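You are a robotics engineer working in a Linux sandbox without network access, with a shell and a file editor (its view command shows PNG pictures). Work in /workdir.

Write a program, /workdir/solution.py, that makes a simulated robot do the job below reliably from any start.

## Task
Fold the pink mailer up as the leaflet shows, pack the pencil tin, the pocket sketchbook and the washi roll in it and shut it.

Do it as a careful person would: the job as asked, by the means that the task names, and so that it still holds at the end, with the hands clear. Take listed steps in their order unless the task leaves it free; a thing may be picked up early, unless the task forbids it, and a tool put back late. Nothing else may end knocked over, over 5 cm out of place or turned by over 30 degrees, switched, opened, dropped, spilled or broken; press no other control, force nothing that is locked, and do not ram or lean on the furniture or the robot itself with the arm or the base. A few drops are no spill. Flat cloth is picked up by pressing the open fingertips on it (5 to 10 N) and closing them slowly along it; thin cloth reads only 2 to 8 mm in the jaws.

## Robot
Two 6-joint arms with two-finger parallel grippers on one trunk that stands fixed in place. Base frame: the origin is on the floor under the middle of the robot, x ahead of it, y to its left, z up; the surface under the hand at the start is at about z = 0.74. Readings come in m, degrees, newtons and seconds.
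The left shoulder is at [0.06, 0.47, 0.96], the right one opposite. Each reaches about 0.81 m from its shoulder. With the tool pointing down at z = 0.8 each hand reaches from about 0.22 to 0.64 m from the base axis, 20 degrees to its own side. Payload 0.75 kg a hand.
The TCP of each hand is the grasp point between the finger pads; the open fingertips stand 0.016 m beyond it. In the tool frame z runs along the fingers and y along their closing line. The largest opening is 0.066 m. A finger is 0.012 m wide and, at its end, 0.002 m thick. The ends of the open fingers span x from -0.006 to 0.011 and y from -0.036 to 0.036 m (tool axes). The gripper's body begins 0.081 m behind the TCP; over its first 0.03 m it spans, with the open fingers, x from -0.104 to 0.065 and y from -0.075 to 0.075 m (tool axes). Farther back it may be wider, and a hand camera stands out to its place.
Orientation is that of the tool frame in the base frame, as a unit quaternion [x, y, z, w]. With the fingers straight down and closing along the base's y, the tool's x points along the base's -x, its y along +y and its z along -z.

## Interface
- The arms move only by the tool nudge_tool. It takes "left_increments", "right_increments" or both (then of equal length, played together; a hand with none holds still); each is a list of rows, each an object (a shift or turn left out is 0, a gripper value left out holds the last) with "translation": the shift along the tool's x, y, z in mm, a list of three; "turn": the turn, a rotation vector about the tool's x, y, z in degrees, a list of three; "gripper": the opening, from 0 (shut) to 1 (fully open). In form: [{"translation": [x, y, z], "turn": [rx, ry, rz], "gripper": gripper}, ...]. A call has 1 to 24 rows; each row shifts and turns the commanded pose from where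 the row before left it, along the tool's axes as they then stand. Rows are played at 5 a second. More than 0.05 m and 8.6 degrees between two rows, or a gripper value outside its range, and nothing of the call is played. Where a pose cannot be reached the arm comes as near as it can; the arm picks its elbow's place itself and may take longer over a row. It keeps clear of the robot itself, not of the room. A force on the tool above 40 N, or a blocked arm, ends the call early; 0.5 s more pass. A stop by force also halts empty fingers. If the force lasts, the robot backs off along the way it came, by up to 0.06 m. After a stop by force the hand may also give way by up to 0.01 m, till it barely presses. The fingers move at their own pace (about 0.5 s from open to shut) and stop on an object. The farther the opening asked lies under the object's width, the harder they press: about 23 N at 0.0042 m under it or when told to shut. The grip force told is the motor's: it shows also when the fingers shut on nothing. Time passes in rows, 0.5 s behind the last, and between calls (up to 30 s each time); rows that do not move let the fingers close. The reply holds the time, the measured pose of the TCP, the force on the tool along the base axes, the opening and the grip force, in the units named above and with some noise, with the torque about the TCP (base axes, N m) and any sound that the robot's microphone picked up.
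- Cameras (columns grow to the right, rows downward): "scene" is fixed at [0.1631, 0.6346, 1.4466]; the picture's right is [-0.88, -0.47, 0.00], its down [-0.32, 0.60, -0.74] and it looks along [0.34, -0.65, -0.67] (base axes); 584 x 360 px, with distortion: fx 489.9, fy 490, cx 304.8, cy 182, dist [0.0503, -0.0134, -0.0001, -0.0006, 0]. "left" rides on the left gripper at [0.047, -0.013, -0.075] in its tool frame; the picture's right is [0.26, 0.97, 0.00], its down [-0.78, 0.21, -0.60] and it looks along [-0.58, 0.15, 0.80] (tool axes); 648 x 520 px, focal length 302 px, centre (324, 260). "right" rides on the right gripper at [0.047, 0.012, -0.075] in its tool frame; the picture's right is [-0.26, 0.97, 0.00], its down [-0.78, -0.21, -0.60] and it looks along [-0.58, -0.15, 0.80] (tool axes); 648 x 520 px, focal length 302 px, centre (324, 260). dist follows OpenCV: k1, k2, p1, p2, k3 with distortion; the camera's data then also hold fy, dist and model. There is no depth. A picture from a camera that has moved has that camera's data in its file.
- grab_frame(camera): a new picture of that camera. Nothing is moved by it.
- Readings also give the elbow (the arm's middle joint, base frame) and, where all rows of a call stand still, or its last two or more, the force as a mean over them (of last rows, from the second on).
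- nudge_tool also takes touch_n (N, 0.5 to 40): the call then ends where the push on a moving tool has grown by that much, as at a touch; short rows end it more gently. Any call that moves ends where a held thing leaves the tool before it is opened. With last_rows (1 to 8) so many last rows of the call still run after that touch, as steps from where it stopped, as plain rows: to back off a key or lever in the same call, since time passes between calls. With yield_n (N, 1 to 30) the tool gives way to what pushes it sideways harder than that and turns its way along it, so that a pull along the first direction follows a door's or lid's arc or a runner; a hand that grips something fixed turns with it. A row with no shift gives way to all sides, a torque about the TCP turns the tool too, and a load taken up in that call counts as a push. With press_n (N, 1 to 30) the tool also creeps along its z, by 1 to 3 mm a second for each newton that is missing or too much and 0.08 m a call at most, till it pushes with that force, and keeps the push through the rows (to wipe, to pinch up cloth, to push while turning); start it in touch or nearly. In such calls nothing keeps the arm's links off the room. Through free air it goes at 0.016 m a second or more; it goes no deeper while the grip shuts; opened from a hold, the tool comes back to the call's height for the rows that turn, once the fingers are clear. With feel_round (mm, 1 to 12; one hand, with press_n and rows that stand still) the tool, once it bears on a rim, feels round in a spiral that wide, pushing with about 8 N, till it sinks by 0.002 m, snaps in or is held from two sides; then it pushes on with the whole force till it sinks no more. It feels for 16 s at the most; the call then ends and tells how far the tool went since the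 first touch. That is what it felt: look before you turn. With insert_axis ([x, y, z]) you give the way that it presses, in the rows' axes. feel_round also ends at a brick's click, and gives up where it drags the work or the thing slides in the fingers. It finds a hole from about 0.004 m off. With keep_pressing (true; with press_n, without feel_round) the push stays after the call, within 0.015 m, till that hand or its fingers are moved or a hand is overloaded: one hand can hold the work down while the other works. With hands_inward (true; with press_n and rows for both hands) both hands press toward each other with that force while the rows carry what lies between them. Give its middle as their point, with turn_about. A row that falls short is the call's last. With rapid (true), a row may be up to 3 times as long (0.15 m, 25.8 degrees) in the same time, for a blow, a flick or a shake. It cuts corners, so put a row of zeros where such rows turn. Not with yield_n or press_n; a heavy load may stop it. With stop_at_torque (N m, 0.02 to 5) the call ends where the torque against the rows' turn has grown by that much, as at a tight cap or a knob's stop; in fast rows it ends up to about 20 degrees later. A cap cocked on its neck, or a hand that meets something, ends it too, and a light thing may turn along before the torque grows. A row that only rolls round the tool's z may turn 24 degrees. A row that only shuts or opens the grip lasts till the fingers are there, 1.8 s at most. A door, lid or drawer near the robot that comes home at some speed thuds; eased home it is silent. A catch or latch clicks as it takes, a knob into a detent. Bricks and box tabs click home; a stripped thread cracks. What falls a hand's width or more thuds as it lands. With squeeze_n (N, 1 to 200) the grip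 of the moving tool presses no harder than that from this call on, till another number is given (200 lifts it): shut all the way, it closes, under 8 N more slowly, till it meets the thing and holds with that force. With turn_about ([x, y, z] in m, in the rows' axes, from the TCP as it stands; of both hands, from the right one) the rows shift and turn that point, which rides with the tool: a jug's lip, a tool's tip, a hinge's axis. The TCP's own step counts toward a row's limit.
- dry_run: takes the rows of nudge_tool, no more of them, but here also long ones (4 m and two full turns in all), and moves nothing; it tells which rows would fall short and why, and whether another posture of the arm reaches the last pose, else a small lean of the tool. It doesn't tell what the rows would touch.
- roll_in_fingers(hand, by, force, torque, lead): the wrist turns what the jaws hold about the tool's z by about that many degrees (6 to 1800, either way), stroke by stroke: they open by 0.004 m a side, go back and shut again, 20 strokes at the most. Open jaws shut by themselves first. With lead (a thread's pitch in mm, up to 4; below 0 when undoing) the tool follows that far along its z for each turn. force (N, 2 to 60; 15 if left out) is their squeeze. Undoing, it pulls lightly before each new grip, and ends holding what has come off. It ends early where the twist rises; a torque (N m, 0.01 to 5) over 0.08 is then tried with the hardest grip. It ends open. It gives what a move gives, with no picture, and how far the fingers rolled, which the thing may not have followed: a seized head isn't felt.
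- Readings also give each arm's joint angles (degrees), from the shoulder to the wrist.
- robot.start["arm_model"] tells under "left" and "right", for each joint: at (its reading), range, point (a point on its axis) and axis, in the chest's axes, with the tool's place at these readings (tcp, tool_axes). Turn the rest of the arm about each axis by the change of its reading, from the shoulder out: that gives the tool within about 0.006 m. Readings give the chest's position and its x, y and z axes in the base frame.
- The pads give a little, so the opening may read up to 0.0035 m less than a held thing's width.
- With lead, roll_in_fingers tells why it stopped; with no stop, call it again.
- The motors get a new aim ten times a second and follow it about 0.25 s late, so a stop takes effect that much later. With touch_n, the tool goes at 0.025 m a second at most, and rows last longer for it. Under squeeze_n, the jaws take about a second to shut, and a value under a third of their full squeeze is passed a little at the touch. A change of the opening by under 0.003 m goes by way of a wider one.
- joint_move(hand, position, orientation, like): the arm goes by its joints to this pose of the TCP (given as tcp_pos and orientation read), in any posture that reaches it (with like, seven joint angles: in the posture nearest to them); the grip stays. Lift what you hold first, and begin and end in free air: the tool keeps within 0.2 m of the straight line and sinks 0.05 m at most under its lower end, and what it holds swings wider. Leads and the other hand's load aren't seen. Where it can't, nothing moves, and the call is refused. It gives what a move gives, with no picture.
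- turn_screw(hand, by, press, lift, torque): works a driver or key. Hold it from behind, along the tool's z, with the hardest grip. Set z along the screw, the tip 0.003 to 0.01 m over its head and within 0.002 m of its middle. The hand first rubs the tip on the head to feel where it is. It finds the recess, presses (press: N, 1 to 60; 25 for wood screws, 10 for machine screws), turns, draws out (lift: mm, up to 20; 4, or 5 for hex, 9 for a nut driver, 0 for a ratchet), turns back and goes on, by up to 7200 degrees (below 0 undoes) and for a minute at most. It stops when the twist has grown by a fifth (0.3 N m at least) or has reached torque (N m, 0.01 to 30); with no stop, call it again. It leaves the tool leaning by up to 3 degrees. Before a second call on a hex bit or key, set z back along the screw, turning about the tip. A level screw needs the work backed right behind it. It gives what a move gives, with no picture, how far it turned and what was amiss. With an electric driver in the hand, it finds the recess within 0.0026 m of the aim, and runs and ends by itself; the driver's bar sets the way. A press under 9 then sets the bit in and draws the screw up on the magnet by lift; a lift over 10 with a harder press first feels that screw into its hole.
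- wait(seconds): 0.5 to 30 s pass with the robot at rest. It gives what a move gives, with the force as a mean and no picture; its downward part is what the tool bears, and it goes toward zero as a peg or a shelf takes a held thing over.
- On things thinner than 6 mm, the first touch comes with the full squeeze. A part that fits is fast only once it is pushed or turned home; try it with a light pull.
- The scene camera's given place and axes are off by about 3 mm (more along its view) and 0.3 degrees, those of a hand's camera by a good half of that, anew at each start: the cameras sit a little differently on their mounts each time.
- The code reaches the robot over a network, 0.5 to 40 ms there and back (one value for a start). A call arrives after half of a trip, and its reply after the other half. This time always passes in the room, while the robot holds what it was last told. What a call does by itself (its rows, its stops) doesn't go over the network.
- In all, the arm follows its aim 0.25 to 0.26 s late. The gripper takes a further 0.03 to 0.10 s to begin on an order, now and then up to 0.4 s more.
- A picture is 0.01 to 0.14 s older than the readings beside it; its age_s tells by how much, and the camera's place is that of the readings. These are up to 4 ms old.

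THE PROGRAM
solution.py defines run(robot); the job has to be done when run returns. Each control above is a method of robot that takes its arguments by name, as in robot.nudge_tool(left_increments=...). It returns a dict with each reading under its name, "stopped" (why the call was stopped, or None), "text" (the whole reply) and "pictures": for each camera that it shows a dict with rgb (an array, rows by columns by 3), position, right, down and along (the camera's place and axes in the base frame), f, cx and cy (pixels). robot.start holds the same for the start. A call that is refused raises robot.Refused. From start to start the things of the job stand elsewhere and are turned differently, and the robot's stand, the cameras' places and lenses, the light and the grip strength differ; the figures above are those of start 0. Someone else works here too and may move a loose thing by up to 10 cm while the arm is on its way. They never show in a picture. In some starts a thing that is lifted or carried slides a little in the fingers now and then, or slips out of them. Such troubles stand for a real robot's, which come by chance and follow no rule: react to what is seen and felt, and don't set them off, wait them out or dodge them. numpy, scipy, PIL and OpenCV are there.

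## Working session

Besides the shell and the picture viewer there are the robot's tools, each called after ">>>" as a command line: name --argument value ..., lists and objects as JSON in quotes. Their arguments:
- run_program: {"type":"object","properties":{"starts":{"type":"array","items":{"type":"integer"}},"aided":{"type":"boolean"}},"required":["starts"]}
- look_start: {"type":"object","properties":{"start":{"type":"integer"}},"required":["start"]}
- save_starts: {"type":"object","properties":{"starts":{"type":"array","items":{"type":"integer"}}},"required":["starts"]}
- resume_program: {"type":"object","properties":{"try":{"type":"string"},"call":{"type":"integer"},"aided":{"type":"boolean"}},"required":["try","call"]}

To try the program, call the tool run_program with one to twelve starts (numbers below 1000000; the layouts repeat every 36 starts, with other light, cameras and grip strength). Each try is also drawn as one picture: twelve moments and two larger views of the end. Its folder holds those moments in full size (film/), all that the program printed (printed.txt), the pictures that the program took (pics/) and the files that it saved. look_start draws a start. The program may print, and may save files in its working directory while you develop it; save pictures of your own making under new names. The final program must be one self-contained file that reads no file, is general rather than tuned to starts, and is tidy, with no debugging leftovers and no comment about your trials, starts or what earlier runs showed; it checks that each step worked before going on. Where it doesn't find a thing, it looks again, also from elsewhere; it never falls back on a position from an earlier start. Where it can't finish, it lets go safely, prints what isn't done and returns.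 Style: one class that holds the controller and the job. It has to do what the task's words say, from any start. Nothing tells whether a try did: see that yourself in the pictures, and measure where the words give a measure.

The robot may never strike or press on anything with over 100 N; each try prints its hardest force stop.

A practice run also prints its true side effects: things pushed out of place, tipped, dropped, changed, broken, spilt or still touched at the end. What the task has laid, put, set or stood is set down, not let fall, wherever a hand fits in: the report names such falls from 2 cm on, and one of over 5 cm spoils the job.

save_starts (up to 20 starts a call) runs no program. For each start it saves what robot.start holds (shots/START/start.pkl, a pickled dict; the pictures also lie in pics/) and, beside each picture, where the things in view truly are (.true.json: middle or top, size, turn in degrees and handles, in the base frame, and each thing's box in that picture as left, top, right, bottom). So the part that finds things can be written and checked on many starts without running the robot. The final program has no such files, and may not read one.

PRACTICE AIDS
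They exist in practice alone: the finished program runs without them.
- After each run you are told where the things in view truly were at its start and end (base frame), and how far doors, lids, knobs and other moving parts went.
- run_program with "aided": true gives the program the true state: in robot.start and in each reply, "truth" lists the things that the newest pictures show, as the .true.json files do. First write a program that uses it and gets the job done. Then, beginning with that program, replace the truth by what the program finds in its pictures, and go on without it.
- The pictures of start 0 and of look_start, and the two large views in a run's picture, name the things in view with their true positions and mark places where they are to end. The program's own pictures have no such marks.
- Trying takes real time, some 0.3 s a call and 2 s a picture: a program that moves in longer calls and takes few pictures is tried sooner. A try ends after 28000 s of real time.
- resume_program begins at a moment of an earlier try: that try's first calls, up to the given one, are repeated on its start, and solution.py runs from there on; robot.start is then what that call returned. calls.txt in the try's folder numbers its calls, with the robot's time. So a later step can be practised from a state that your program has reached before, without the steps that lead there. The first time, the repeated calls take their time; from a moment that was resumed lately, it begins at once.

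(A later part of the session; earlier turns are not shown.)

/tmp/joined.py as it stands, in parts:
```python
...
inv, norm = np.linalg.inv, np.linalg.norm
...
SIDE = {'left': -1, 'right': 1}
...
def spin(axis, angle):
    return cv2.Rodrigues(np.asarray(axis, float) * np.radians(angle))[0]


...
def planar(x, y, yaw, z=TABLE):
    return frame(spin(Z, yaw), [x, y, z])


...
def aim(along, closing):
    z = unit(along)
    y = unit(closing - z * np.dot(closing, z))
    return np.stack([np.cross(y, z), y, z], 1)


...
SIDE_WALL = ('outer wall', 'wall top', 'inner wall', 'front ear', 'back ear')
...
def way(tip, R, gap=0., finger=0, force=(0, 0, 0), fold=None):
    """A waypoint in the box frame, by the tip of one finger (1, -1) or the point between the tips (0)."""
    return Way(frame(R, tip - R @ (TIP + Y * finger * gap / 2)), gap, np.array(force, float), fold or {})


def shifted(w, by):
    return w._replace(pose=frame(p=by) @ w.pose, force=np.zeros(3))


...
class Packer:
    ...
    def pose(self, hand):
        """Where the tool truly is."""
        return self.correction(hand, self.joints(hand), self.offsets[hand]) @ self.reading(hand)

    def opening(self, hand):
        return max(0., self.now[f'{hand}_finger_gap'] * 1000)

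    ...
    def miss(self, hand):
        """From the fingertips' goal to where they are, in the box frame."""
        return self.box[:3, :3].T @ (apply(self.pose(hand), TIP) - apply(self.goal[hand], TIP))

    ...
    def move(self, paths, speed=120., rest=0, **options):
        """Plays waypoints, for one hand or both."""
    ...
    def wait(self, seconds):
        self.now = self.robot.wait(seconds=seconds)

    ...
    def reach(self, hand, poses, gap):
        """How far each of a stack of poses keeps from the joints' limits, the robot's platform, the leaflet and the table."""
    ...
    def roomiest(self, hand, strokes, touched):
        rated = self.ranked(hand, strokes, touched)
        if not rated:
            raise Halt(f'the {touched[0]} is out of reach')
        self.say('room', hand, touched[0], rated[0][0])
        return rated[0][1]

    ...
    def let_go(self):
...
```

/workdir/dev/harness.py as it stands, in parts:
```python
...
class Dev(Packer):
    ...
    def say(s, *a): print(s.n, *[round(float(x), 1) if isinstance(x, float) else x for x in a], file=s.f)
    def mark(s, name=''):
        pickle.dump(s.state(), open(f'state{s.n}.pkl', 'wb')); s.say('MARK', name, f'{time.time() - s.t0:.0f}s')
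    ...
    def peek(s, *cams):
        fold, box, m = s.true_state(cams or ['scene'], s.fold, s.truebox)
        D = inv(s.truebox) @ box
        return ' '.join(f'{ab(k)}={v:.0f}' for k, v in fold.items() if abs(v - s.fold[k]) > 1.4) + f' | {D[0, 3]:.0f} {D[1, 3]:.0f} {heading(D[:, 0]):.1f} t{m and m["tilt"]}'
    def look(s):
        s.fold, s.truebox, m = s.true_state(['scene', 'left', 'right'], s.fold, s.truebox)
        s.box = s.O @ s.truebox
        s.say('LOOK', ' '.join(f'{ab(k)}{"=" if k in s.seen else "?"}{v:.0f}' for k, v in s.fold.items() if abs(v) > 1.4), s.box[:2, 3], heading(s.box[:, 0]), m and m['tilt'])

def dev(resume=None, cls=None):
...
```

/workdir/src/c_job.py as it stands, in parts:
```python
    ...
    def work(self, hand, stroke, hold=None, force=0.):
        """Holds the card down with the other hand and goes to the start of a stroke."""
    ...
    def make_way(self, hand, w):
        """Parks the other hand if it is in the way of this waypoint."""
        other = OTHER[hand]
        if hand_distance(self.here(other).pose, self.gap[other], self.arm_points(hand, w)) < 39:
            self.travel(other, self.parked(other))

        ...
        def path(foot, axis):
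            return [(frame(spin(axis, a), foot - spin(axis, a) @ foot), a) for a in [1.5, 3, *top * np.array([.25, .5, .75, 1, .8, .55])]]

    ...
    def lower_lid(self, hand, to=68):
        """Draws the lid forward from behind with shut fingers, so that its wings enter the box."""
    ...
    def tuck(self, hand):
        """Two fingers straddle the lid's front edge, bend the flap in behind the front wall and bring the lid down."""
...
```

```bash
cd /workdir; cat src/c_job.py
```

```text
    # ------------------------------------------------------------ folding

    def placed(self, name, point, fold):
        """A point of a panel's outer face, and the pose of that panel."""
        T = panel_poses({**self.fold, **fold})[name]
        return apply(T, [*point, 0]), T

    def work(self, hand, stroke, hold=None, force=0.):
        """Holds the card down with the other hand and goes to the start of a stroke."""
        if hold:
            self.let_go()
            self.make_way(OTHER[hand], hold)
            self.hold(OTHER[hand], hold, force)
        self.travel(hand, stroke[0])
        self.move({hand: stroke[1:2]})
        self.settle(hand, 2, 2)

    def make_way(self, hand, w):
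        """Parks the other hand if it is in the way of this waypoint."""
        other = OTHER[hand]
        if hand_distance(self.here(other).pose, self.gap[other], self.arm_points(hand, w)) < 39:
            self.travel(other, self.parked(other))

    def nip(self, grips, path, force):
        """Presses one fingertip on a flat panel and squeezes its edge with the other, then carries that grip along a path."""
        self.let_go()

        def stroke(lean, grip, finger):
            name, edge = grip
            out = PANELS[name].out
            R = spin(out, lean) @ aim(pointing(heading(-out), 2.2), out * finger)
            foot = np.array([*edge, CARD + sole(R, OPEN)]) - out * (OPEN - 4)
            down, shut = way(foot, R, OPEN, -finger, -20 * Z), way(foot, R, OPEN - 4, -finger, -20 * Z)
            eased = way(foot, spin(np.cross(out, Z), .8) @ R, OPEN - 4, -finger, -20 * Z)
            carried = [eased._replace(pose=T @ eased.pose, fold={name: a}) for T, a in path(foot, np.cross(out, Z))]
            return [shifted(down, Z * 45), shifted(down, Z * 6), shifted(down, 0), down, shut, eased, *carried, shifted(carried[-1], Z * 60)]

        strokes = list(itertools.starmap(stroke, itertools.product((0, 10, -10, 20, -20, 30, -30, 40, -40), grips, (1, -1))))
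        options = [(*rated, hand) for hand in HANDS for rated in self.ranked(hand, strokes, [n for n, _ in grips])[:1]]
        if not options:
            raise Halt(f'the {grips[0][0]} is out of reach')
        room, ways, hand = max(options, key=lambda option: option[0] - np.degrees(np.arccos(-option[1][0].pose[2, 2])) / 8)
        self.say('nip', hand, room, ways[0].pose[:3, 2] * 100)
        for w in ways[3:-1:2]:
            self.make_way(hand, w)
        self.travel(hand, ways[0])
        self.move({hand: ways[1:2]})
        self.settle(hand, 1.2, 3, (1, 1, 0))
        self.move({hand: ways[2:4]}, 30, rest=1)
        self.move({hand: [ways[4]._replace(gap=40)]}, rest=5, squeeze_n=force)
        self.move({hand: [ways[5]._replace(gap=40)]})
        self.say('closed', self.opening(hand), self.miss(hand))
        self.move({hand: [w._replace(gap=40) for w in ways[6:-1]]}, 50)
        self.say('carried', self.opening(hand), self.miss(hand), self.peek(hand))
        held = self.opening(hand) > 50
        self.move({hand: [ways[-2]._replace(gap=OPEN), shifted(ways[-2], 0)._replace(gap=OPEN)]}, rest=2, squeeze_n=200)
        self.move({hand: [ways[-1]._replace(gap=OPEN)]})
        return held

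    def start(self, name, edges, top):
        """Turns a flat panel up till it keeps a little of the fold."""
        def path(foot, axis):
            return [(frame(spin(axis, a), foot - spin(axis, a) @ foot), a) for a in [1.5, 3, *top * np.array([.25, .5, .75, 1, .8, .55])]]

        return self.nip([(name, edge) for edge in edges], path, 12)

    def turn(self, to):
        """Slides the flat blank by an ear toward a pose."""
        moved = inv(self.box) @ to
        path = [(between(np.eye(4), moved, t), 0) for t in np.linspace(0, 1, 7)[1:]]
        if self.nip([(f'{side} {end} ear', (127.1 * s, y)) for side, s in SIDE.items() for end, y in (('back', 77), ('front', -77))],
                    lambda foot, axis: path, 16):
            self.box = to

    def lift(self, hand, crease, name, edges, top, spots, push, force=14.):
        """Gets a finger under the raised edge of a panel, folds the crease to the angle top and lets it set."""
        out = PANELS[crease].out
        axis, start = np.cross(out, Z), self.fold[crease]
        leans = np.array((0, 12, 24, 34)) * -SIDE[hand] * -out[1] if out[1] else (0, 12, -12, 24, -24)

        def stroke(first, last, edge, lean, finger):
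            def under(a, load=1):
                point, T = self.placed(name, edge, {crease: a})
                slant, gap = np.interp(a, (25, 110), (first, last)), np.interp(a, (55, 95), (OPEN, 30))
                R = spin(out, lean) @ aim(pointing(heading(-out), slant), out * finger)
                steep = spin(axis, max(a, 85 - slant))
                depth = min(11 + sole(R, OPEN), point[2] - 2.5 - sole(R, OPEN)) if a < 77 else 11 + sole(R, OPEN)
                inward = -out * np.interp(a, (20, 60), (push, 0))
                w = way(point - steep @ out * depth, R, gap, finger, (T[:3, 2] * push + inward) * load, {crease: a})
                return touching(w, apply(T, patch(name, *edge)), -steep[:, 2], finger)

            ways = [shifted(under(start), out * 8 + Z * 45), shifted(under(start), out * 8)]
            ways += [under(a) for a in np.linspace(start, top, int((top - start) / 12) + 2)]
            ways += [under(a, 0) for a in np.linspace(top, max(start, top * KEEPS - 10), 5)[1:]]
            return ways + [shifted(ways[-1], out * 8 + Z * 45)]

        strokes = itertools.starmap(stroke, itertools.product((22, 8), (8, 20, 32), edges, leans, (1, -1)))
        self.press_through(hand, *self.plan(hand, strokes, spots, [name]), force, 5)

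    def press_through(self, hand, ways, hold, force, back):
        self.say('tool', ways[0].pose[:3, 2] * 100)
        self.work(hand, ways, hold, force)
        self.move({hand: ways[2:-back]}, 70, rest=3)
        self.say('pressed', self.miss(hand), self.miss(self.holding), self.peek(hand))
        self.move({hand: ways[-back:]}, 80)
        self.fold.update({name: max(self.fold[name], a * KEEPS - 7) for name, a in ways[-back - 1].fold.items()})

    def push(self, hand, crease, name, contact, top, spots, load, force=20.):
        """Folds a crease that is already raised to the angle top, with shut fingertips on the outer face of a panel."""
        start = self.fold[crease]
        angles = np.linspace(start, top, int((top - start) / 18) + 2)
        contacts = [contact(a) for a in angles]
        places = [self.placed(name, point, fold) for point, _, fold in contacts]
        arm = np.concatenate([where - np.outer(np.arange(90, 220, 20), pointing(90 + 90 * SIDE[hand], 35)) for where, _ in places])
        cloud = np.concatenate([widened(arm, 70), self.obstacles()] + [card_points({**self.fold, **fold}) for *_, fold in contacts])
        room, hold = self.best_hold(*self.holds(OTHER[hand], spots), cloud, 6)
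        if hold is None:
            raise Halt('no room to hold the mailer')
        self.say('hold', round(room), apply(hold.pose, TIP), hold.pose[:3, 2] * 100)
        others = np.r_[thinned(widened(self.arm_points(OTHER[hand], hold), 8), 12), apply(inv(self.box), self.things)]
        ways = [Way(pose, 0., T[:3, 2] * load, fold)
                for pose, (_, T), (*_, fold) in zip(self.route(hand, name, contacts, others), places, contacts)]
        near = shifted(ways[0], -unit(ways[0].force) * 8)
        back = [shifted(w, 0) for w in ways[max(0, np.searchsorted(angles, top * KEEPS - 4) - 1):-1][::-1]]
        stroke = [shifted(near, -near.pose[:3, 2] * 35), near, *ways, *back, shifted(back[-1], -back[-1].pose[:3, 2] * 35)]
        self.press_through(hand, stroke, hold, force, len(back) + 1)

    def swing(self, hand, end, top):
        """Pushes an ear round its upright crease, low down so that its wall does not give way."""
        name, s = f'{hand} {end} ear', SIDE[hand]
        y = np.sign(PANELS[name].outline[0, 1])

        def contact(a):
            late = np.interp(a, (45, 85), (0, 1))
            return (s * (115 - 5 * late), y * (63 + 13 * late)), 16 + 12 * late, {name: a}

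        self.push(hand, name, name, contact, top, [(-10 * s, 0), (-25 * s, 0), (-45 * s, 0)], 2.3, 22)

    def brace(self, hand):
        """Presses on the two ears of one side and draws them together: that stands both walls upright and holds the box."""
        s, ears = SIDE[hand], [f'{hand} {end} ear' for end in ('front', 'back')]
        self.let_go()

        def stroke(tilt, finger):
            def at(t, force):
                fold = {name: self.fold[name] + (91 - self.fold[name]) * t for name in ('front wall', 'back wall', *ears)}
                front, back = [self.placed(ear, (116 * s, y), fold)[0] for ear, y in zip(ears, (-102.8, 102.8))]
                R = aim(pointing(heading(back - front) + 90 * s, tilt), (back - front) * finger)
                lower = unit(R[:, 2] * 61 + R[:, 0] * 22 * np.sign(R[2, 0]))
                tip = (front + back) / 2 + lower * 14 + R[:, 0] * 5.5 * np.sign(R[2, 0])
                return way(tip, R, min(OPEN, norm((back - front)[:2]) - 5), 0, -Z * force, fold)

            return [shifted(at(0, 0), Z * 50 + s * 15 * X), shifted(at(0, 0), Z * 10), at(0, 9), at(.5, 9), at(1, 9), at(1, 18)]

        ways = self.roomiest(hand, itertools.starmap(stroke, itertools.product((56, 50, 62), (1, -1))), ears)
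        self.make_way(hand, ways[2])
        self.work(hand, ways)
        self.move({hand: ways[2:]}, 15, rest=1)
        self.say('braced', self.opening(hand), self.miss(hand), self.peek(hand, OTHER[hand]))
        self.fold.update(ways[-1].fold)
        self.holding = hand

    def rock(self):
        """Shifts the bracing hand's load from one ear to the other."""
        w = self.here(self.holding)
        self.move({self.holding: [w._replace(pose=w.pose @ frame(p=TIP) @ frame(spin(Z, a)) @ frame(p=-TIP), gap=w.gap - 4)
                                  for a in (4, 8, 8, 0, -8, -8, 0)]})

    def open_lid(self, hand, to):
        """Bends the lid back, out of the hands' way."""
        def stroke(x, azimuth, tilt, roll):
            def at(a):
                point, T = self.placed('lid', (x * SIDE[hand], 195), {'lid': a})
                R = aim(pointing(90 + azimuth * SIDE[hand], tilt + (a - to) / 4), spin(Z, roll) @ X)
                return way(point + T[:3, 2] * 6, R, fold={'lid': a})

            ways = list(map(at, np.linspace(self.fold['lid'], to, 7)))
            return [shifted(ways[0], 15 * Z - 25 * Y), *ways, *ways[-2:2:-1], shifted(ways[3], 30 * Z - 15 * Y)]

        strokes = itertools.starmap(stroke, itertools.product((50,), (30, 15, 50), (30, 38, 22), range(0, 360, 45)))
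        ways = self.roomiest(hand, strokes, ['lid', 'tuck flap'])
        self.travel(hand, ways[0])
        self.move({hand: ways[1:8]}, 90, rest=2)
        self.say('lid', self.miss(hand), self.peek(hand, OTHER[hand]))
        self.move({hand: ways[8:]})
        self.fold['lid'] = to * KEEPS

    def roll_over(self, hand):
        """Rolls a raised side wall over its ears: one finger takes the inner wall round, the other backs the outer wall."""
        s, names = SIDE[hand], [f'{hand} {part}' for part in SIDE_WALL]
        first = np.array([self.fold[name] for name in names[:3]])
        stages = [*np.linspace(first, np.maximum(first, (90, 35, 38)), 5), (90, 46, 50), (90, 57, 63), (90, 66, 76), (90, 70, 88), (90, 68, 100), (90, 68, 108)]

        def stroke(early, tilt, y, finger):
            def at(outer, top, inner):
                fold = dict(zip(names, (outer, top, inner, 90, 90) if outer > 80 else (outer, top, inner)))
                lean = np.interp(outer + top + inner, (60, 100, 180, 240, 266), (46, 36, 20, 8, 0))
                R = spin(X, np.interp(lean, (20, 36), (tilt, early))) @ aim(pointing(90 + 90 * s, lean), -s * finger * X)
                point, T = self.placed(names[2], (192 * s, y), fold)
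                gap = np.clip((86 - s * point[0]) / np.cos(np.radians(lean)), 13, OPEN)
                w = way(point, R, gap, finger, T[:3, 2] * 2, fold)
                return touching(w, apply(T, patch(names[2], 192 * s, y)), -T[:3, 2], finger)

            ways = list(itertools.starmap(at, stages))
            near = shifted(ways[0], s * 10 * X)
            return [shifted(near, s * 30 * X + 20 * Z), near, *ways]

        ways = self.roomiest(hand, itertools.starmap(stroke, itertools.product((8, 0), (16, 8), (0, -8, 8), (s, -s))), names)
        self.work(hand, ways)
        self.move({hand: ways[2:]}, 55, rest=1)
        self.fold.update(ways[-1].fold)
        self.say('rolled', self.opening(hand), self.miss(hand), self.peek(hand, OTHER[hand]))

    def seat(self, hand, braced):
        """Pinches the rolled wall, leaning out of the way of the other hand, which presses its ridge till the tab clicks."""
        s, far, names = SIDE[hand], OTHER[hand], tuple(f'{hand} {part}' for part in SIDE_WALL)
        upright = aim(-Z, X * np.sign(self.here(hand).pose[0, 1]))
        alongs = [pointing(90 - s * (90 - azimuth), tilt) for tilt in (24, 32, 16, 40) for azimuth in (-15, -30, 0, -45)]
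        turns = [aim(along, np.cross(along, spin(Z, yaw) @ X)) for along in alongs for yaw in (0, 180, 25, -25, 155, 205)]
        presses = np.array([way(np.array([76 * s, y, 68.5]), R).pose for R in turns for y in (24, 36, 12)])
        room = np.min([self.reach(far, presses, 0), self.reach(far, presses @ frame(p=-45 * Z), 0),
                       hand_distance(presses, 0, card_points(self.fold), BODY) - 5,
                       hand_distance(presses, 0, card_points(self.fold, names), FINGERS) + 2], 0)
        options = []
        for tilt, y in itertools.product((32, 24, 40, 46), (0, -8, 8, 16)):
            pinch = way(np.array([80 * s, y, 35]), spin(X, tilt) @ upright, 20)
            free = np.minimum(room, min(8, self.clearance(hand, [pinch], names) + 4))
            for sunk, allowed in (0, 0), (45, 6):
                apart_by = hand_distance(frame(p=-sunk * Z) @ presses[free > -6], 0, self.arm_points(hand, pinch))
                free[free > -6] = np.minimum(free[free > -6], apart_by + allowed)
            options.append((free.max(), pinch, Way(presses[free.argmax()], 0., np.zeros(3), {})))
        free, pinch, press = max(options, key=lambda option: option[0])
        if free <= -6:
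            raise Halt(f'no room to press the {names[1]}')
        self.say('seat', free, apply(pinch.pose, TIP), pinch.pose[:3, 2] * 100, apply(press.pose, TIP), press.pose[:3, 2] * 100, press.pose[:3, 0] * 100)
        clicks = self.clicks
        self.move({hand: [pinch]}, 40)
        self.settle(hand, 2, 2)
        self.move({hand: [pinch._replace(gap=0)]}, rest=6, squeeze_n=6)
        self.say('pinched', self.opening(hand), self.miss(hand), self.peek(hand, far), tabinfo(self, hand))
        if braced:
            self.rock()
        self.move({hand: [pinch._replace(gap=0)]}, rest=4, squeeze_n=22)
        self.say('pinched', self.opening(hand), self.miss(hand), self.peek(hand, far), tabinfo(self, hand))
        self.let_go()
        self.move({hand: [pinch._replace(gap=0)]}, rest=2, squeeze_n=3)
        self.say('released', self.opening(hand), self.miss(hand), self.peek(hand, far), tabinfo(self, hand))
        press = shifted(press, X * self.miss(hand)[0])
        self.travel(far, shifted(press, 12 * Z - 60 * press.pose[:3, 2]))
        for off in 0, -3, 3:
            if self.clicks > clicks:
                break
            over = shifted(press, Z * 9 + X * s * off)
            self.move({far: [over]}, 50)
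            self.settle(far, 1.2, 3, (1, .3, 0))
            for force in 6, 11, 16, 21, 26:
                self.move({far: [shifted(over, -10 * Z)._replace(force=force * (s * .2 * X - Z))]}, 25, rest=1)
                self.say('press', off, force, self.miss(far), self.peek(far), tabinfo(self, hand))
                if self.clicks > clicks and force > 15 or self.miss(far)[2] < -7:
                    break
            self.move({far: [over]}, 40)
        self.move({far: [shifted(press, 12 * Z - 60 * press.pose[:3, 2])]})
        self.mark()
        self.move({hand: [pinch._replace(gap=26)]}, rest=2, squeeze_n=200)
        self.move({hand: [shifted(pinch, -60 * pinch.pose[:3, 2])._replace(gap=26)]})
        return self.clicks > clicks

    def from_side(self, hand, T, slant, finger):
        """The tool's axes for fingers that come from the side and close across a panel that lies at T."""
        return T[:3, :3] @ aim(spin(Z, slant * SIDE[hand]) @ X * -SIDE[hand], Z * finger)

    def hold_lid(self, hand):
        """Pinches the lid from the side, across its flat wing."""
        s, name, T = SIDE[hand], f'{hand} lid wing', panel_poses(self.fold)['lid']
        self.let_go()

        def stroke(slant, finger):
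            R = self.from_side(hand, T, slant, finger)
            grip = way(apply(T, [52 * s, 160, CARD / 2]), R, 56)
            return [shifted(grip, -far * R[:, 2]) for far in (125, 90, 45, 0)]

        ways = self.roomiest(hand, itertools.starmap(stroke, itertools.product((12, 0, 24), (1, -1))), [name, 'lid'])
        self.make_way(hand, ways[-1])
        self.work(hand, ways)
        self.move({hand: ways[2:]}, 80)
        self.move({hand: [ways[-1]._replace(gap=0)]}, rest=4)
        self.say('lid held', self.opening(hand), self.miss(hand), self.peek(hand))
        self.holding, self.way_out, self.fold[name] = hand, ways[::-1], 0.

    def bend_flap(self, hand, top=140):
        """Pinches the tuck flap from the side and turns it round its crease."""
        s = SIDE[hand]

        def stroke(slant, finger):
            def at(a, gap=0, out=0):
                T = panel_poses({**self.fold, 'tuck flap': a})['tuck flap']
                R = spin(X, a) @ self.from_side(hand, panel_poses(self.fold)['lid'], slant, finger)
                return way(apply(T, [s * (50 + out), 243, CARD / 2]), R, gap, fold={'tuck flap': a})

            start, rest = self.fold['tuck flap'], top * KEEPS - 8
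            return [at(start, 44, 70), at(start, 44, 28), at(start, 44), *map(at, np.linspace(start, top, 10)),
                    *map(at, np.linspace(top, rest, 5)), at(rest, 24), at(rest, 24, 70)]

        strokes = itertools.starmap(stroke, itertools.product((0, 12, -12), (1, -1)))
        ways = self.roomiest(hand, strokes, ['tuck flap', 'lid', f'{hand} lid wing'])
        self.work(hand, ways)
        self.move({hand: ways[2:3]}, 60)
        self.move({hand: ways[3:4]}, rest=5, squeeze_n=14)
        self.say('flap pinched', self.opening(hand), self.miss(hand), self.peek(hand))
        self.move({hand: ways[4:13]}, 60, rest=2)
        self.say('flap bent', self.opening(hand), self.miss(hand), self.peek(hand))
        self.move({hand: ways[13:-2]}, 60)
        self.move({hand: ways[-2:-1]}, rest=2, squeeze_n=200)
        self.move({hand: ways[-1:]})
        self.fold.update(ways[-1].fold)

    def fold_wing(self, hand):
        """One finger takes the wing round while the other goes behind the lid; then the two press it flat and hold the lid."""
        s, name, T = SIDE[hand], f'{hand} lid wing', panel_poses(self.fold)['lid']

        def stroke(slant, finger):
            R = self.from_side(hand, T, slant, finger)

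            def at(x, z, a, gap=46, load=0):
                force = T[:3, :3] @ spin(Y, -s * a) @ Z * load
                return way(apply(T, [s * (72 + x), 168 + max(0, x - 10) * np.tan(np.radians(slant)), z]), R, gap, finger, force, {name: a})

            arc = [at(38 * np.cos(np.radians(a)), 38 * np.sin(np.radians(a)), a, load=1.3 * (a > 0)) for a in np.linspace(-25, 90, 7)]
            return [at(105, -18, 0), at(66, -18, 0), *arc, at(-26, 36, 126, load=1.7), at(-44, 34, 142, 42, 1.5),
                    at(-54, 21, 157, 25), at(-59, 10, 170, 0),
                    at(-54, 21, 157, 25), at(-44, 34, 142, 42), at(-24, 36, 122), at(10, 36, 92), at(70, 36, 92)]

        strokes = itertools.starmap(stroke, itertools.product((12, 0, 24), (1, -1)))
        ways = self.roomiest(hand, strokes, [name, 'lid'])
        self.work(hand, ways)
        self.move({hand: ways[2:-7]}, 70)
        self.move({hand: ways[-7:-5]}, 30, rest=3)
        self.say('wing pressed', self.opening(hand), self.miss(hand), self.peek(hand))
        self.let_go()
        self.fold.update(ways[-1].fold)
        self.holding, self.way_out = hand, ways[-5:]

    def lower_lid(self, hand, to=68):
        """Draws the lid forward from behind with shut fingers, so that its wings enter the box."""
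        s, start = SIDE[hand], self.fold['lid']

        def stroke(x, lean, roll):
            def at(a):
                fold = {'lid': a, 'back wall': np.interp(a, (-30, 20), (self.fold['back wall'], 90))}
                corner, T = self.placed('lid', (x * s, 214.4), fold)
                R = aim(spin(Y, lean * s) @ -Z, spin(Z, roll) @ X)
                down = unit(R[:, 2] * np.interp(a, (0, 20), (1, 0)) - T[:3, 1] * np.interp(a, (0, 20), (0, 1)))
                return touching(way(corner + down * 30, R, force=T[:3, 2], fold=fold), apply(T, patch('lid', x * s, 198)),
                                unit(Y * np.interp(a, (0, 20), (1, 0)) - T[:3, 2] * np.interp(a, (0, 20), (0, 1))))

            ways = list(map(at, np.linspace(start, to, int((to - start) / 12) + 2)))
            near, back = shifted(ways[0], 10 * Y), [shifted(at(a), 0) for a in np.linspace(to, to - 40, 4)[1:]]
            return [shifted(near, -125 * near.pose[:3, 2]), shifted(near, -45 * near.pose[:3, 2]), near, *ways, *back, shifted(back[-1], 70 * Z)]

        strokes = itertools.starmap(stroke, itertools.product((25, 40), (16, 24, 32, 8), (90, 270, 0, 180)))
        ways, hold = self.plan(hand, strokes, [(-82 * s, y, 66) for y in (0, -20)], LID)
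        self.work(hand, ways, hold, 18)
        for w in ways[2:-4]:
            self.move({hand: [w]}, 60)
            self.say([round(v) for v in w.fold.values()], self.miss(hand), self.peek(hand))
        self.move({hand: ways[-4:]}, 50)
        self.fold.update(ways[-1].fold)

    def tuck(self, hand):
        """Two fingers straddle the lid's front edge, bend the flap in behind the front wall and bring the lid down."""
        s, lid, flap = SIDE[hand], self.fold['lid'], self.fold['tuck flap']
        stages = [*np.linspace((lid, flap), (52, 126), 6), (60, 126), (69, 122)]

        def stroke(x, lean, finger):
            def at(lid, flap, tilt=None):
                fold = {'lid': lid, 'tuck flap': flap, 'back wall': 90}
                rear, front = self.placed('lid', (x * s, 177), fold)[0], self.placed('tuck flap', (x * s, 247), fold)[0]
                across = unit(rear - front) if tilt is None else spin(X, tilt) @ Y
                R = aim(spin(across, lean * s) @ np.cross(across, X), across * finger)
                return way(rear + R[:, 2] * -5.5 * np.sin(np.radians(lean)), R, norm(rear - front) if tilt is None else OPEN, finger, fold=fold)

            ways = list(itertools.starmap(at, stages)) + [at(71, 108, 24), at(80, 98, 14), at(91, 90, 6)]
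            return [shifted(ways[0], -far * ways[0].pose[:3, 2]) for far in (70, 14)] + ways

        ways = self.roomiest(hand, itertools.starmap(stroke, itertools.product((20, 35), (8, 16, 24, 0), (1, -1))), LID)
        self.work(hand, ways)
        for w in ways[2:]:
            self.move({hand: [w]}, 50)
            self.say([round(v) for v in w.fold.values()], round(w.gap), self.miss(hand), self.peek(hand))
        for force in 5, 10:
            self.move({hand: [ways[-1]._replace(force=-force * Z)]}, 30, rest=2)
            self.say(force, self.miss(hand), self.peek(hand))
        self.move({hand: [shifted(ways[-1], 8 * Z), drawn_back(ways[-1], 70)]}, 50)
        self.fold.update(ways[-1].fold)

    def slide(self, hand, by):
        """Slides the mailer over the table with a fingertip on its base."""
        self.let_go()
        by = self.box[:3, :3].T @ [*by, 0]
        room, w = self.best_hold(*self.holds(hand, [(0, 0), (35 * SIDE[hand], -10)], by), self.obstacles())
        if w is None:
            raise Halt('no room to slide the mailer')
        self.make_way(hand, w)
        self.make_way(hand, shifted(w, by))
        self.hold(hand, w, 10)
        self.move({hand: [shifted(w, by * t)._replace(force=-10 * Z + 3.5 * unit(by)) for t in (.05, 1)]}, 50)
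        self.say('slid', self.miss(hand))
        moved = frame(p=(by + self.miss(hand)) * [1, 1, 0])
        self.box = self.box @ moved
        self.let_go()
```

```bash
cd /workdir; cat dev/harness.py dev/fake.py; cat solution.py; cat o
```

```text
import sys, pickle, traceback, time, os
sys.path.insert(0, '/workdir/dev')
PARTS = sorted(f for f in os.listdir('/workdir/src') if f.endswith('.py'))
SOURCE = '\n'.join(open('/workdir/src/' + f).read() for f in PARTS)
open('/tmp/joined.py', 'w').write(SOURCE)
exec(compile(SOURCE, '/tmp/joined.py', 'exec'))
np.set_printoptions(precision=1, suppress=True, linewidth=200)
def ab(k): return ''.join(w[0] for w in k.split()).upper()
def mm(T): T = T.copy(); T[:3, 3] *= 1000; return T

class Counting:
    def __init__(s, robot, dev): s.r, s.dev, s.start, s.Refused = robot, dev, robot.start, getattr(robot, 'Refused', Exception)
    def __getattr__(s, k):
        def call(**a):
            o = getattr(s.r, k)(**a); d = s.dev; d.n += 1
            for l in o.get('text', '').split('\n'):
                if k != 'grab_frame' and (':' not in l[:22] and 'joints allow' not in l or 'sound' in l or 'heard' in l): d.say('NOTE', l[:160])
            if o.get('stopped'): d.say('STOP', o['stopped'])
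            if k != 'grab_frame':
                for h in HANDS:
                    if norm(o[h + '_force']) > 28: d.say('force', h, np.array(o[h + '_force']))
            if k == 'grab_frame':
                d.truth = {t['name'].replace('pink mailer ', ''): t for t in o.get('truth', [])}
                d.log.append(dict(n=d.n, cam=a['camera'], pic=o['pictures'][a['camera']], truth=d.truth,
                                  now={k: v for k, v in d.now.items() if k not in ('pictures', 'truth', 'text')},
                                  state=pickle.loads(pickle.dumps(d.state()))))
            return o
        return call

class Dev(Packer):
    def __init__(s, robot, resume=None):
        s.n, s.log, s.f, s.t0 = 0, [], open('out.txt', 'w', buffering=1), time.time()
        super().__init__(Counting(robot, s))
        if resume:
            st = pickle.load(open(f'/workdir/runs/{resume[0]}/state{resume[1]}.pkl', 'rb'))
            if 'dq' in st:
                s.offsets, s.box, s.n, s.bias, s.going = st['dq'], mm(st['M']), st['n'], st['bias'], st['dirn']
                s.mount = {h: mm(T) for h, T in st['mount'].items()}
                s.commanded = {h: mm(T) for h, T in st['cmd'].items()}; s.goal = {h: mm(T) for h, T in st['goal'].items()}
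                s.gap = {h: g * OPEN for h, g in st['grip'].items()}
                s.truebox = planar(366, -65, -102); s.O = s.box @ inv(s.truebox)
            else: s.__dict__.update(st)
    def state(s): return {k: v for k, v in s.__dict__.items() if k not in ('robot', 'now', 'log', 'f', 't0', 'truth', 'seen')}
    def say(s, *a): print(s.n, *[round(float(x), 1) if isinstance(x, float) else x for x in a], file=s.f)
    def mark(s, name=''):
        pickle.dump(s.state(), open(f'state{s.n}.pkl', 'wb')); s.say('MARK', name, f'{time.time() - s.t0:.0f}s')
    def true_state(s, cams, fold, box):
        truth = {}
        for c in cams:
            s.robot.grab_frame(camera=c); truth.update(s.truth)
        s.seen = set(truth)
        fold = {**fold, **{k: t['now'] for k, t in truth.items() if k in CREASES}}
        A, B = [], []
        for k, t in truth.items():
            if k in CREASES and PANELS[k].parent == 'base':
                A.append(PANELS[k].hinge[:2]); B.append(np.array(t['pivot'][:2]) * 1000)
        m = truth.get('pink mailer')
        if m:
            yaw = m['yaw']
            A.append([0, 0]); B.append(np.array(m['centre'][:2]) * 1000)
            A, B = np.array(A), np.array(B); a, b = A - A.mean(0), B - B.mean(0)
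            if len(A) > 3: yaw += np.clip(wrap(np.degrees(np.arctan2((a[:, 0] * b[:, 1] - a[:, 1] * b[:, 0]).sum(), (a * b).sum())) - yaw), -.5, .5)
            box = planar(*(B.mean(0) - spin(Z, yaw)[:2, :2] @ A.mean(0)), yaw)
        return fold, box, m
    def peek(s, *cams):
        fold, box, m = s.true_state(cams or ['scene'], s.fold, s.truebox)
        D = inv(s.truebox) @ box
        return ' '.join(f'{ab(k)}={v:.0f}' for k, v in fold.items() if abs(v - s.fold[k]) > 1.4) + f' | {D[0, 3]:.0f} {D[1, 3]:.0f} {heading(D[:, 0]):.1f} t{m and m["tilt"]}'
    def look(s):
        s.fold, s.truebox, m = s.true_state(['scene', 'left', 'right'], s.fold, s.truebox)
        s.box = s.O @ s.truebox
        s.say('LOOK', ' '.join(f'{ab(k)}{"=" if k in s.seen else "?"}{v:.0f}' for k, v in s.fold.items() if abs(v) > 1.4), s.box[:2, 3], heading(s.box[:, 0]), m and m['tilt'])

def dev(resume=None, cls=None):
    def deco(f):
        def run(robot):
            d = (cls or Dev)(robot, resume)
            try: f(d)
            except Exception: d.say('\n'.join(l[:150] for l in traceback.format_exc().split('\n') if '^^' not in l)[-700:])
            d.mark('end'); pickle.dump(d.log, open('log.pkl', 'wb'))
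        return run
    return deco

class Stepwise(Dev):
    """peeks at every waypoint of a stroke"""
    def press_through(s, hand, ways, hold, force, back):
        s.work(hand, ways, hold, force)
        for w in ways[2:-back]:
            s.move({hand: [w]}, 70)
            s.say({ab(k): round(v) for k, v in w.fold.items()}, apply(w.pose, TIP).round(), (w.pose[:3, 2] * 100).round(), 'miss', s.miss(hand), s.miss(s.holding), s.peek(hand, OTHER[hand]))
        s.wait(10)
        s.move({hand: ways[-back:]}, 80)
        s.let_go()

def tabinfo(s, side):
    t = getattr(s,'truth',{})
    try: a = [t[side + ' ' + k]['now'] for k in ('outer wall', 'wall top', 'inner wall')]
    except KeyError: return '?'
    A = np.radians(np.cumsum(a))
    return f'{a} tab {83.2 + np.dot([63.2, 6.7, 64.4], np.cos(A)):.1f} {1.5 + np.dot([63.2, 6.7, 64.4], np.sin(A)):.2f} ' + ' '.join(str(t[k]['now']) if k in t else '-' for k in ('front wall', 'back wall'))
import sys; sys.path.insert(0,'/workdir/dev')
from harness import *
class FakeRobot:
    def __init__(s,n=29):
        s.start=pickle.load(open(f'/workdir/shots/{n}/start.pkl','rb')); s.o={k:v for k,v in s.start.items() if k not in('pictures','truth','text')}; s.o['stopped']=None; s.o['text']=''; s.calls=0; s.rows=0
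        s.T={h:frame(Rotation.from_quat(s.o[h+'_orientation']).as_matrix(),np.array(s.o[h+'_tcp_pos'])*1000) for h in HANDS}
    def nudge_tool(s,**a):
        s.calls+=1
        for h in HANDS:
            for r in a.get(h+'_increments',[]):
                s.rows+=1
                assert norm(r.get('translation',[0,0,0]))<=50 and norm(r.get('turn',[0,0,0]))<=8.6
                s.T[h]=s.T[h]@frame(spin(r.get('turn',[0,0,0]),1),r.get('translation',[0,0,0]))
                if 'gripper' in r: s.o[h+'_finger_gap']=max(r['gripper']*.066,.06*('squeeze_n' in a))
            q=inverse(h,s.T[h]); s.o[h+'_joint angles']=np.insert(q,2,0); s.o[h+'_tcp_pos']=s.T[h][:3,3]/1000; s.o[h+'_orientation']=Rotation.from_matrix(s.T[h][:3,:3]).as_quat()
        return dict(s.o)
    def wait(s,seconds): return dict(s.o)
class Off(Packer):
    quiet=('braced','lid','rolled','released','press','pinched','closed','carried','pressed','slid','travel','tool')
    def __init__(s,box,**fold):
        super().__init__(FakeRobot()); s.box=box; s.t=time.time()
        s.bias={h:np.zeros(6) for h in HANDS}
        s.set(**fold)
    def set(s,**fold):
        for k in CREASES:
            if ab(k) in fold: s.fold[k]=float(fold[ab(k)])
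    def say(s,*a):
        if isinstance(a[0],list): return
        if a[0]=='travel' and a[2]<5 or a[0] not in s.quiet: print(*[round(float(x),1) if isinstance(x,float) else x for x in a],f'({time.time()-s.t:.1f}s)'); s.t=time.time()
    def peek(s,*a): return ''
    def miss(s,h): return np.zeros(3)
    def explain(s,hand,ways,touched):
        out=[]
        for w in ways:
            fold={**s.fold,**w.fold}; P=panel_poses(fold); q=inverse(hand,s.box@w.pose)
            t=[(s.reach(hand,w.pose[None],w.gap)[0],'reach%s'%np.minimum(q-LIMITS[0],LIMITS[1]-q).argmin())]
            if s.holding==OTHER[hand]: t.append((hand_distance(w.pose,w.gap,s.arm_points(s.holding,s.here(s.holding)))-4,'hand'))
            for n in CREASES:
                c=apply(P[n],panel_points(n)); c=c[c[:,2]>5]
                t.append((hand_distance(w.pose,w.gap,c,BODY)-5,'B'+ab(n)))
                if n not in touched: t.append((hand_distance(w.pose,w.gap,c,FINGERS)+2,'F'+ab(n)))
            out.append('%.0f:%s'%min(t))
        print('   ',' '.join(out),ways[1].pose[:3,2].round(2)*100,ways[-2].pose[:3,2].round(2)*100,ways[1].pose[:3,0].round(1))
    def roomiest(s,hand,strokes,touched):
        strokes=list(strokes)
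        try: w=super().roomiest(hand,strokes,touched)
        except Halt:
            s.explain(hand,max(strokes,key=lambda k:s.clearance(hand,k,touched)),touched); raise
        if s.clearance(hand,w,touched)<3: s.explain(hand,w,touched)
        return w
import sys; sys.path.insert(0,'/workdir/dev')
from harness import *
def job(s):
    s.lower_lid('right'); s.look(); s.mark(); s.tuck('right'); s.let_go(); s.wait(10); s.look()
run=dev(('077_start29',556))(job)
#!/bin/bash
grep -v -e '^[0-9]* view' $(ls -d /workdir/runs/* | tail -1)/out.txt | sed 's/array//g; s/np.float64//g; s/  */ /g'
```

```bash
cd /workdir; cat >> src/c_job.py <<'EOF'

    def drag(self, hand, to):
        """Pinches a finished side wall and slides the box to a pose."""
        s, moved, names = SIDE[hand], inv(self.box) @ to, [f'{hand} {part}' for part in SIDE_WALL]
        self.let_go()

        def stroke(tilt, finger):
            grip = way(np.array([80 * s, -12, 46]), spin(X, tilt) @ aim(-Z, X * finger), 34)
            return [shifted(grip, -70 * grip.pose[:3, 2]), shifted(grip, -32 * grip.pose[:3, 2]), grip]

        def carried(ways):
            return [w._replace(pose=moved @ w.pose) for w in ways[::-1]]

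        strokes = [ways for ways in itertools.starmap(stroke, itertools.product((20, 30, 10, 40), (1, -1)))
                   if self.reach(hand, np.array([w.pose for w in carried(ways)]), 34).min() > 0]
        ways = self.roomiest(hand, strokes, names)
        for w in ways[-1], carried(ways)[0]:
            self.make_way(hand, w)
        self.work(hand, ways)
        self.move({hand: ways[2:]}, 70)
        self.move({hand: [ways[-1]._replace(gap=0)]}, rest=5, squeeze_n=12)
        self.say('gripped', self.opening(hand), self.miss(hand), self.peek(hand))
        self.move({hand: [carried(ways)[0]._replace(gap=0, force=-Z)]}, 70, rest=1)
        self.say('dragged', self.opening(hand), self.miss(hand), self.peek(hand))
        self.move({hand: carried(ways)[:1]}, rest=2, squeeze_n=200)
        self.move({hand: carried(ways)[1:]})
        self.box = to
EOF
cat > solution.py <<'EOF'
import sys; sys.path.insert(0,'/workdir/dev')
from harness import *
def job(s):
    s.drag('right', planar(350,0,-90)); s.look(); s.mark()
    s.lower_lid('right'); s.look(); s.mark(); s.tuck('right'); s.let_go(); s.wait(10); s.look()
run=dev(('077_start29',556))(job)
EOF
```

```text
(no output)
```

>>> resume_program --try "077_start29" --call 556 --aided true

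```text
start 29: the program ran to its end; ended at 1000 s after 90 calls; force stops 0; side effects: none; picture: runs/080_start29/film.png
truly, at the start (base frame, m): pink mailer middle [0.366, -0.065, 0.741], turned -102.0 degrees; pencil tin middle [0.52, 0.273, 0.754], turned -90.0 degrees; pink mailer inside top [0.37, -0.066, 0.743], turned -102.0 degrees; pocket sketchbook middle [0.367, 0.285, 0.754], turned -11.0 degrees; washi roll middle [0.445, 0.279, 0.754], turned -95.0 degrees; pink mailer front wall middle [0.286, -0.048, 0.741], turned to 0.0 degrees (shut 90.0, open 0.0); pink mailer back wall middle [0.448, -0.083, 0.741], turned to -0.0 degrees (shut 90.0, open 0.0); pink mailer right outer wall middle [0.342, -0.178, 0.741], turned to -0.0 degrees (shut 90.0, open 0.0); pink mailer right front ear middle [0.265, -0.148, 0.741], turned to -0.0 degrees (shut 90.0, open 0.0); order board middle [0.445, 0.279, 0.745], turned -95.0 degrees; pink mailer left front ear middle [0.308, 0.052, 0.741], turned to -0.0 degrees (shut 90.0, open 0.0); pink mailer left outer wall middle [0.39, 0.047, 0.741], turned to -0.0 degrees (shut 90.0, open 0.0); pink mailer right back ear middle [0.425, -0.182, 0.741], turned to 0.0 degrees (shut 90.0, open 0.0); pink mailer right wall top middle [0.335, -0.212, 0.741], turned to -0.0 degrees (shut 90.0, open 0.0); pink mailer left back ear middle [0.468, 0.018, 0.741], turned to 0.0 degrees (shut 90.0, open 0.0); pink mailer left wall top middle [0.398, 0.081, 0.741], turned to -0.0 degrees (shut 90.0, open 0.0)
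truly, at the end (base frame, m): pink mailer middle [0.349, -0.006, 0.741], turned -90.0 degrees; pencil tin middle [0.52, 0.273, 0.754], turned -90.0 degrees; pocket sketchbook middle [0.367, 0.285, 0.754], turned -11.0 degrees; washi roll middle [0.445, 0.279, 0.754], turned -95.0 degrees; pink mailer left wall top middle [0.349, 0.074, 0.805], turned to 83.6 degrees (shut 90.0, open 0.0); pink mailer right wall top middle [0.349, -0.087, 0.805], turned to 78.7 degrees (shut 90.0, open 0.0); pink mailer tuck flap middle [0.303, -0.006, 0.804], turned to 92.3 degrees (shut 90.0, open 0.0); pink mailer left lid wing middle [0.351, 0.062, 0.796], turned to 100.3 degrees (shut 90.0, open 0.0); pink mailer lid middle [0.357, -0.006, 0.818], turned to 78.6 degrees (shut 90.0, open 0.0); pink mailer right lid wing middle [0.351, -0.079, 0.796], turned to 89.1 degrees (shut 90.0, open 0.0); pink mailer right front ear middle [0.316, -0.086, 0.774], turned to 89.4 degrees (shut 90.0, open 0.0); pink mailer left inner wall middle [0.349, 0.07, 0.775], turned to 95.7 degrees (shut 90.0, open 0.0); pink mailer left outer wall middle [0.349, 0.077, 0.773], turned to 89.5 degrees (shut 90.0, open 0.0); pink mailer right inner wall middle [0.349, -0.083, 0.775], turned to 100.5 degrees (shut 90.0, open 0.0); pink mailer left front ear middle [0.316, 0.074, 0.774], turned to 89.4 degrees (shut 90.0, open 0.0); pink mailer left back ear middle [0.38, 0.074, 0.773], turned to 89.4 degrees (shut 90.0, open 0.0)
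truly, parts that move: pink mailer front wall turns from 90 (shut) to 0 (open) degrees: 0 at the start, 0 to 82.9 on the way, 82.9 at the end; pink mailer back wall turns from 90 (shut) to 0 (open) degrees: -0 at the start, -0 to 91.2 on the way, 85.7 at the end; pink mailer right outer wall turns from 90 (shut) to 0 (open) degrees: -0 at the start, -0 to 89.9 on the way, 89.6 at the end; pink mailer right front ear turns from 90 (shut) to 0 (open) degrees: -0 at the start, -0 to 89.5 on the way, 89.4 at the end; pink mailer left front ear turns from 90 (shut) to 0 (open) degrees: -0 at the start, -0 to 91.1 on the way, 89.4 at the end; pink mailer left outer wall turns from 90 (shut) to 0 (open) degrees: -0 at the start, -0 to 90.4 on the way, 89.5 at the end; pink mailer right back ear turns from 90 (shut) to 0 (open) degrees: 0 at the start, 0 to 89.5 on the way, 89.4 at the end; pink mailer right wall top turns from 90 (shut) to 0 (open) degrees: -0 at the start, -0 to 80.1 on the way, 78.7 at the end
```

```bash
cd /workdir; ./o | grep -v -e travel -e force
```

```text
556 room right right outer wall 10.0
564 gripped 8.7 [ 0.5 1.9 -0.2] | -0 1 -0.3 t0
566 dragged 8.7 [ 1.4 -0.7 -1.1] | -44 -46 -5.4 t0
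571 LOOK FW=82 BW=83 L=-43 TF=70 LFE?89 LBE=89 LLW=100 LOW?90 LWT?84 LIW?96 RFE=89 RBE=89 RLW=84 ROW=90 RWT=79 RIW=100 [348.7 0.3] -89.7 0
571 MARK 15s
571 plan right 4.4 hold [-82. 0. 68.] [ 40.7 0. -91.4]
585 [-43, 83] [ 0.1 -0.7 -1.1] LFE=91 | 1 0 -0.3 t0
587 [-43, 83] [-1.6 -1.5 -1.6] L=-40 LFE=91 | 1 0 -0.3 t0
589 [-32, 83] [-1.1 -1.7 -1.7] L=-30 LFE=91 | 1 0 -0.3 t0
591 [-20, 84] [ 0.4 -1.1 -2.2] L=-18 LFE=91 | 1 0 -0.3 t0
593 [-9, 86] [ 0.2 -1.6 -1.6] L=-5 LFE=91 | 1 0 -0.3 t0
595 [2, 87] [-0.4 -3.1 -1.5] L=10 LFE=91 | 1 0 -0.3 t0
597 [13, 89] [-1.1 -3.3 -1.1] L=22 LFE=91 | 1 0 -0.3 t0
599 [24, 90] [ 0.9 -1.6 -0.1] BW=84 L=32 LFE=91 RLW=86 | 1 0 -0.3 t0
601 [35, 90] [ 2.3 -0.2 1.3] BW=86 L=41 LFE=91 RLW=88 | 1 0 -0.3 t0
603 [46, 90] [1.5 0.8 1.8] L=48 LFE=91 RLW=88 | 1 0 -0.1 t0
605 [57, 90] [1.4 1.4 3.7] L=52 LFE=91 RLW=88 | 1 0 -0.1 t0
607 [68, 90] [2.3 1.2 0.2] L=66 LFE=91 RLW=89 | 1 1 -0.1 t0
611 LOOK FW=83 BW=91 L=21 TF=70 LFE=91 LBE?89 LLW=100 LOW=90 LWT=84 LIW=96 RFE?89 RBE?89 RLW=89 ROW?90 RWT=79 RIW=100 [349.4 -0.8] -90.0 0
611 MARK 57s
611 room right lid 1.3
615 [21, 70, 90] 59 [ 0.3 -0. -1.1] | 0 0 -0.0 t0
617 [27, 81, 90] 55 [-0.3 -0.5 0.5] L=30 TF=73 | 0 0 -0.0 t0
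619 [33, 92, 90] 51 [-1. -1.8 2.6] L=41 TF=74 | 0 0 -0.0 t0
621 [39, 103, 90] 46 [-2.7 -4.2 3.2] L=49 TF=88 | 0 0 -0.0 t0
623 [46, 115, 90] 40 [-2.8 -6.1 2.8] L=57 TF=100 | 0 -0 -0.1 t0
625 [52, 126, 90] 35 [-2.8 -5.5 2.9] L=64 TF=106 | 0 0 0.2 t0
627 [60, 126, 90] 35 [-2.6 -5.1 1.3] BW=85 L=68 TF=107 | -0 0 0.1 t0
629 [69, 122, 90] 37 [-0.6 -2.4 1.4] BW=85 L=76 TF=111 | -0 0 0.1 t0
631 [71, 108, 90] 66 [1.8 9.4 7.5] L=67 TF=92 | -0 0 0.2 t0
633 [80, 98, 90] 66 [1.8 5.2 2.2] L=81 TF=91 | 0 0 0.2 t0
635 [91, 90, 90] 66 [1.7 4.6 2.5] L=92 TF=86 | 0 0 0.2 t0
637 5 [ 3.4 3.1 -2.5] L=97 TF=82 | 0 0 0.2 t0
639 10 [ 3.9 3. -2.7] L=97 TF=82 | 0 0 0.2 t0
646 LOOK FW?83 BW?90 L=79 TF=92 LFE=89 LBE=89 LLW=100 LOW=90 LWT=84 LIW=96 RFE=89 RBE?89 RLW=89 ROW=90 RWT=79 RIW=100 [350. -1.1] -89.8 0
646 MARK end 98s
```

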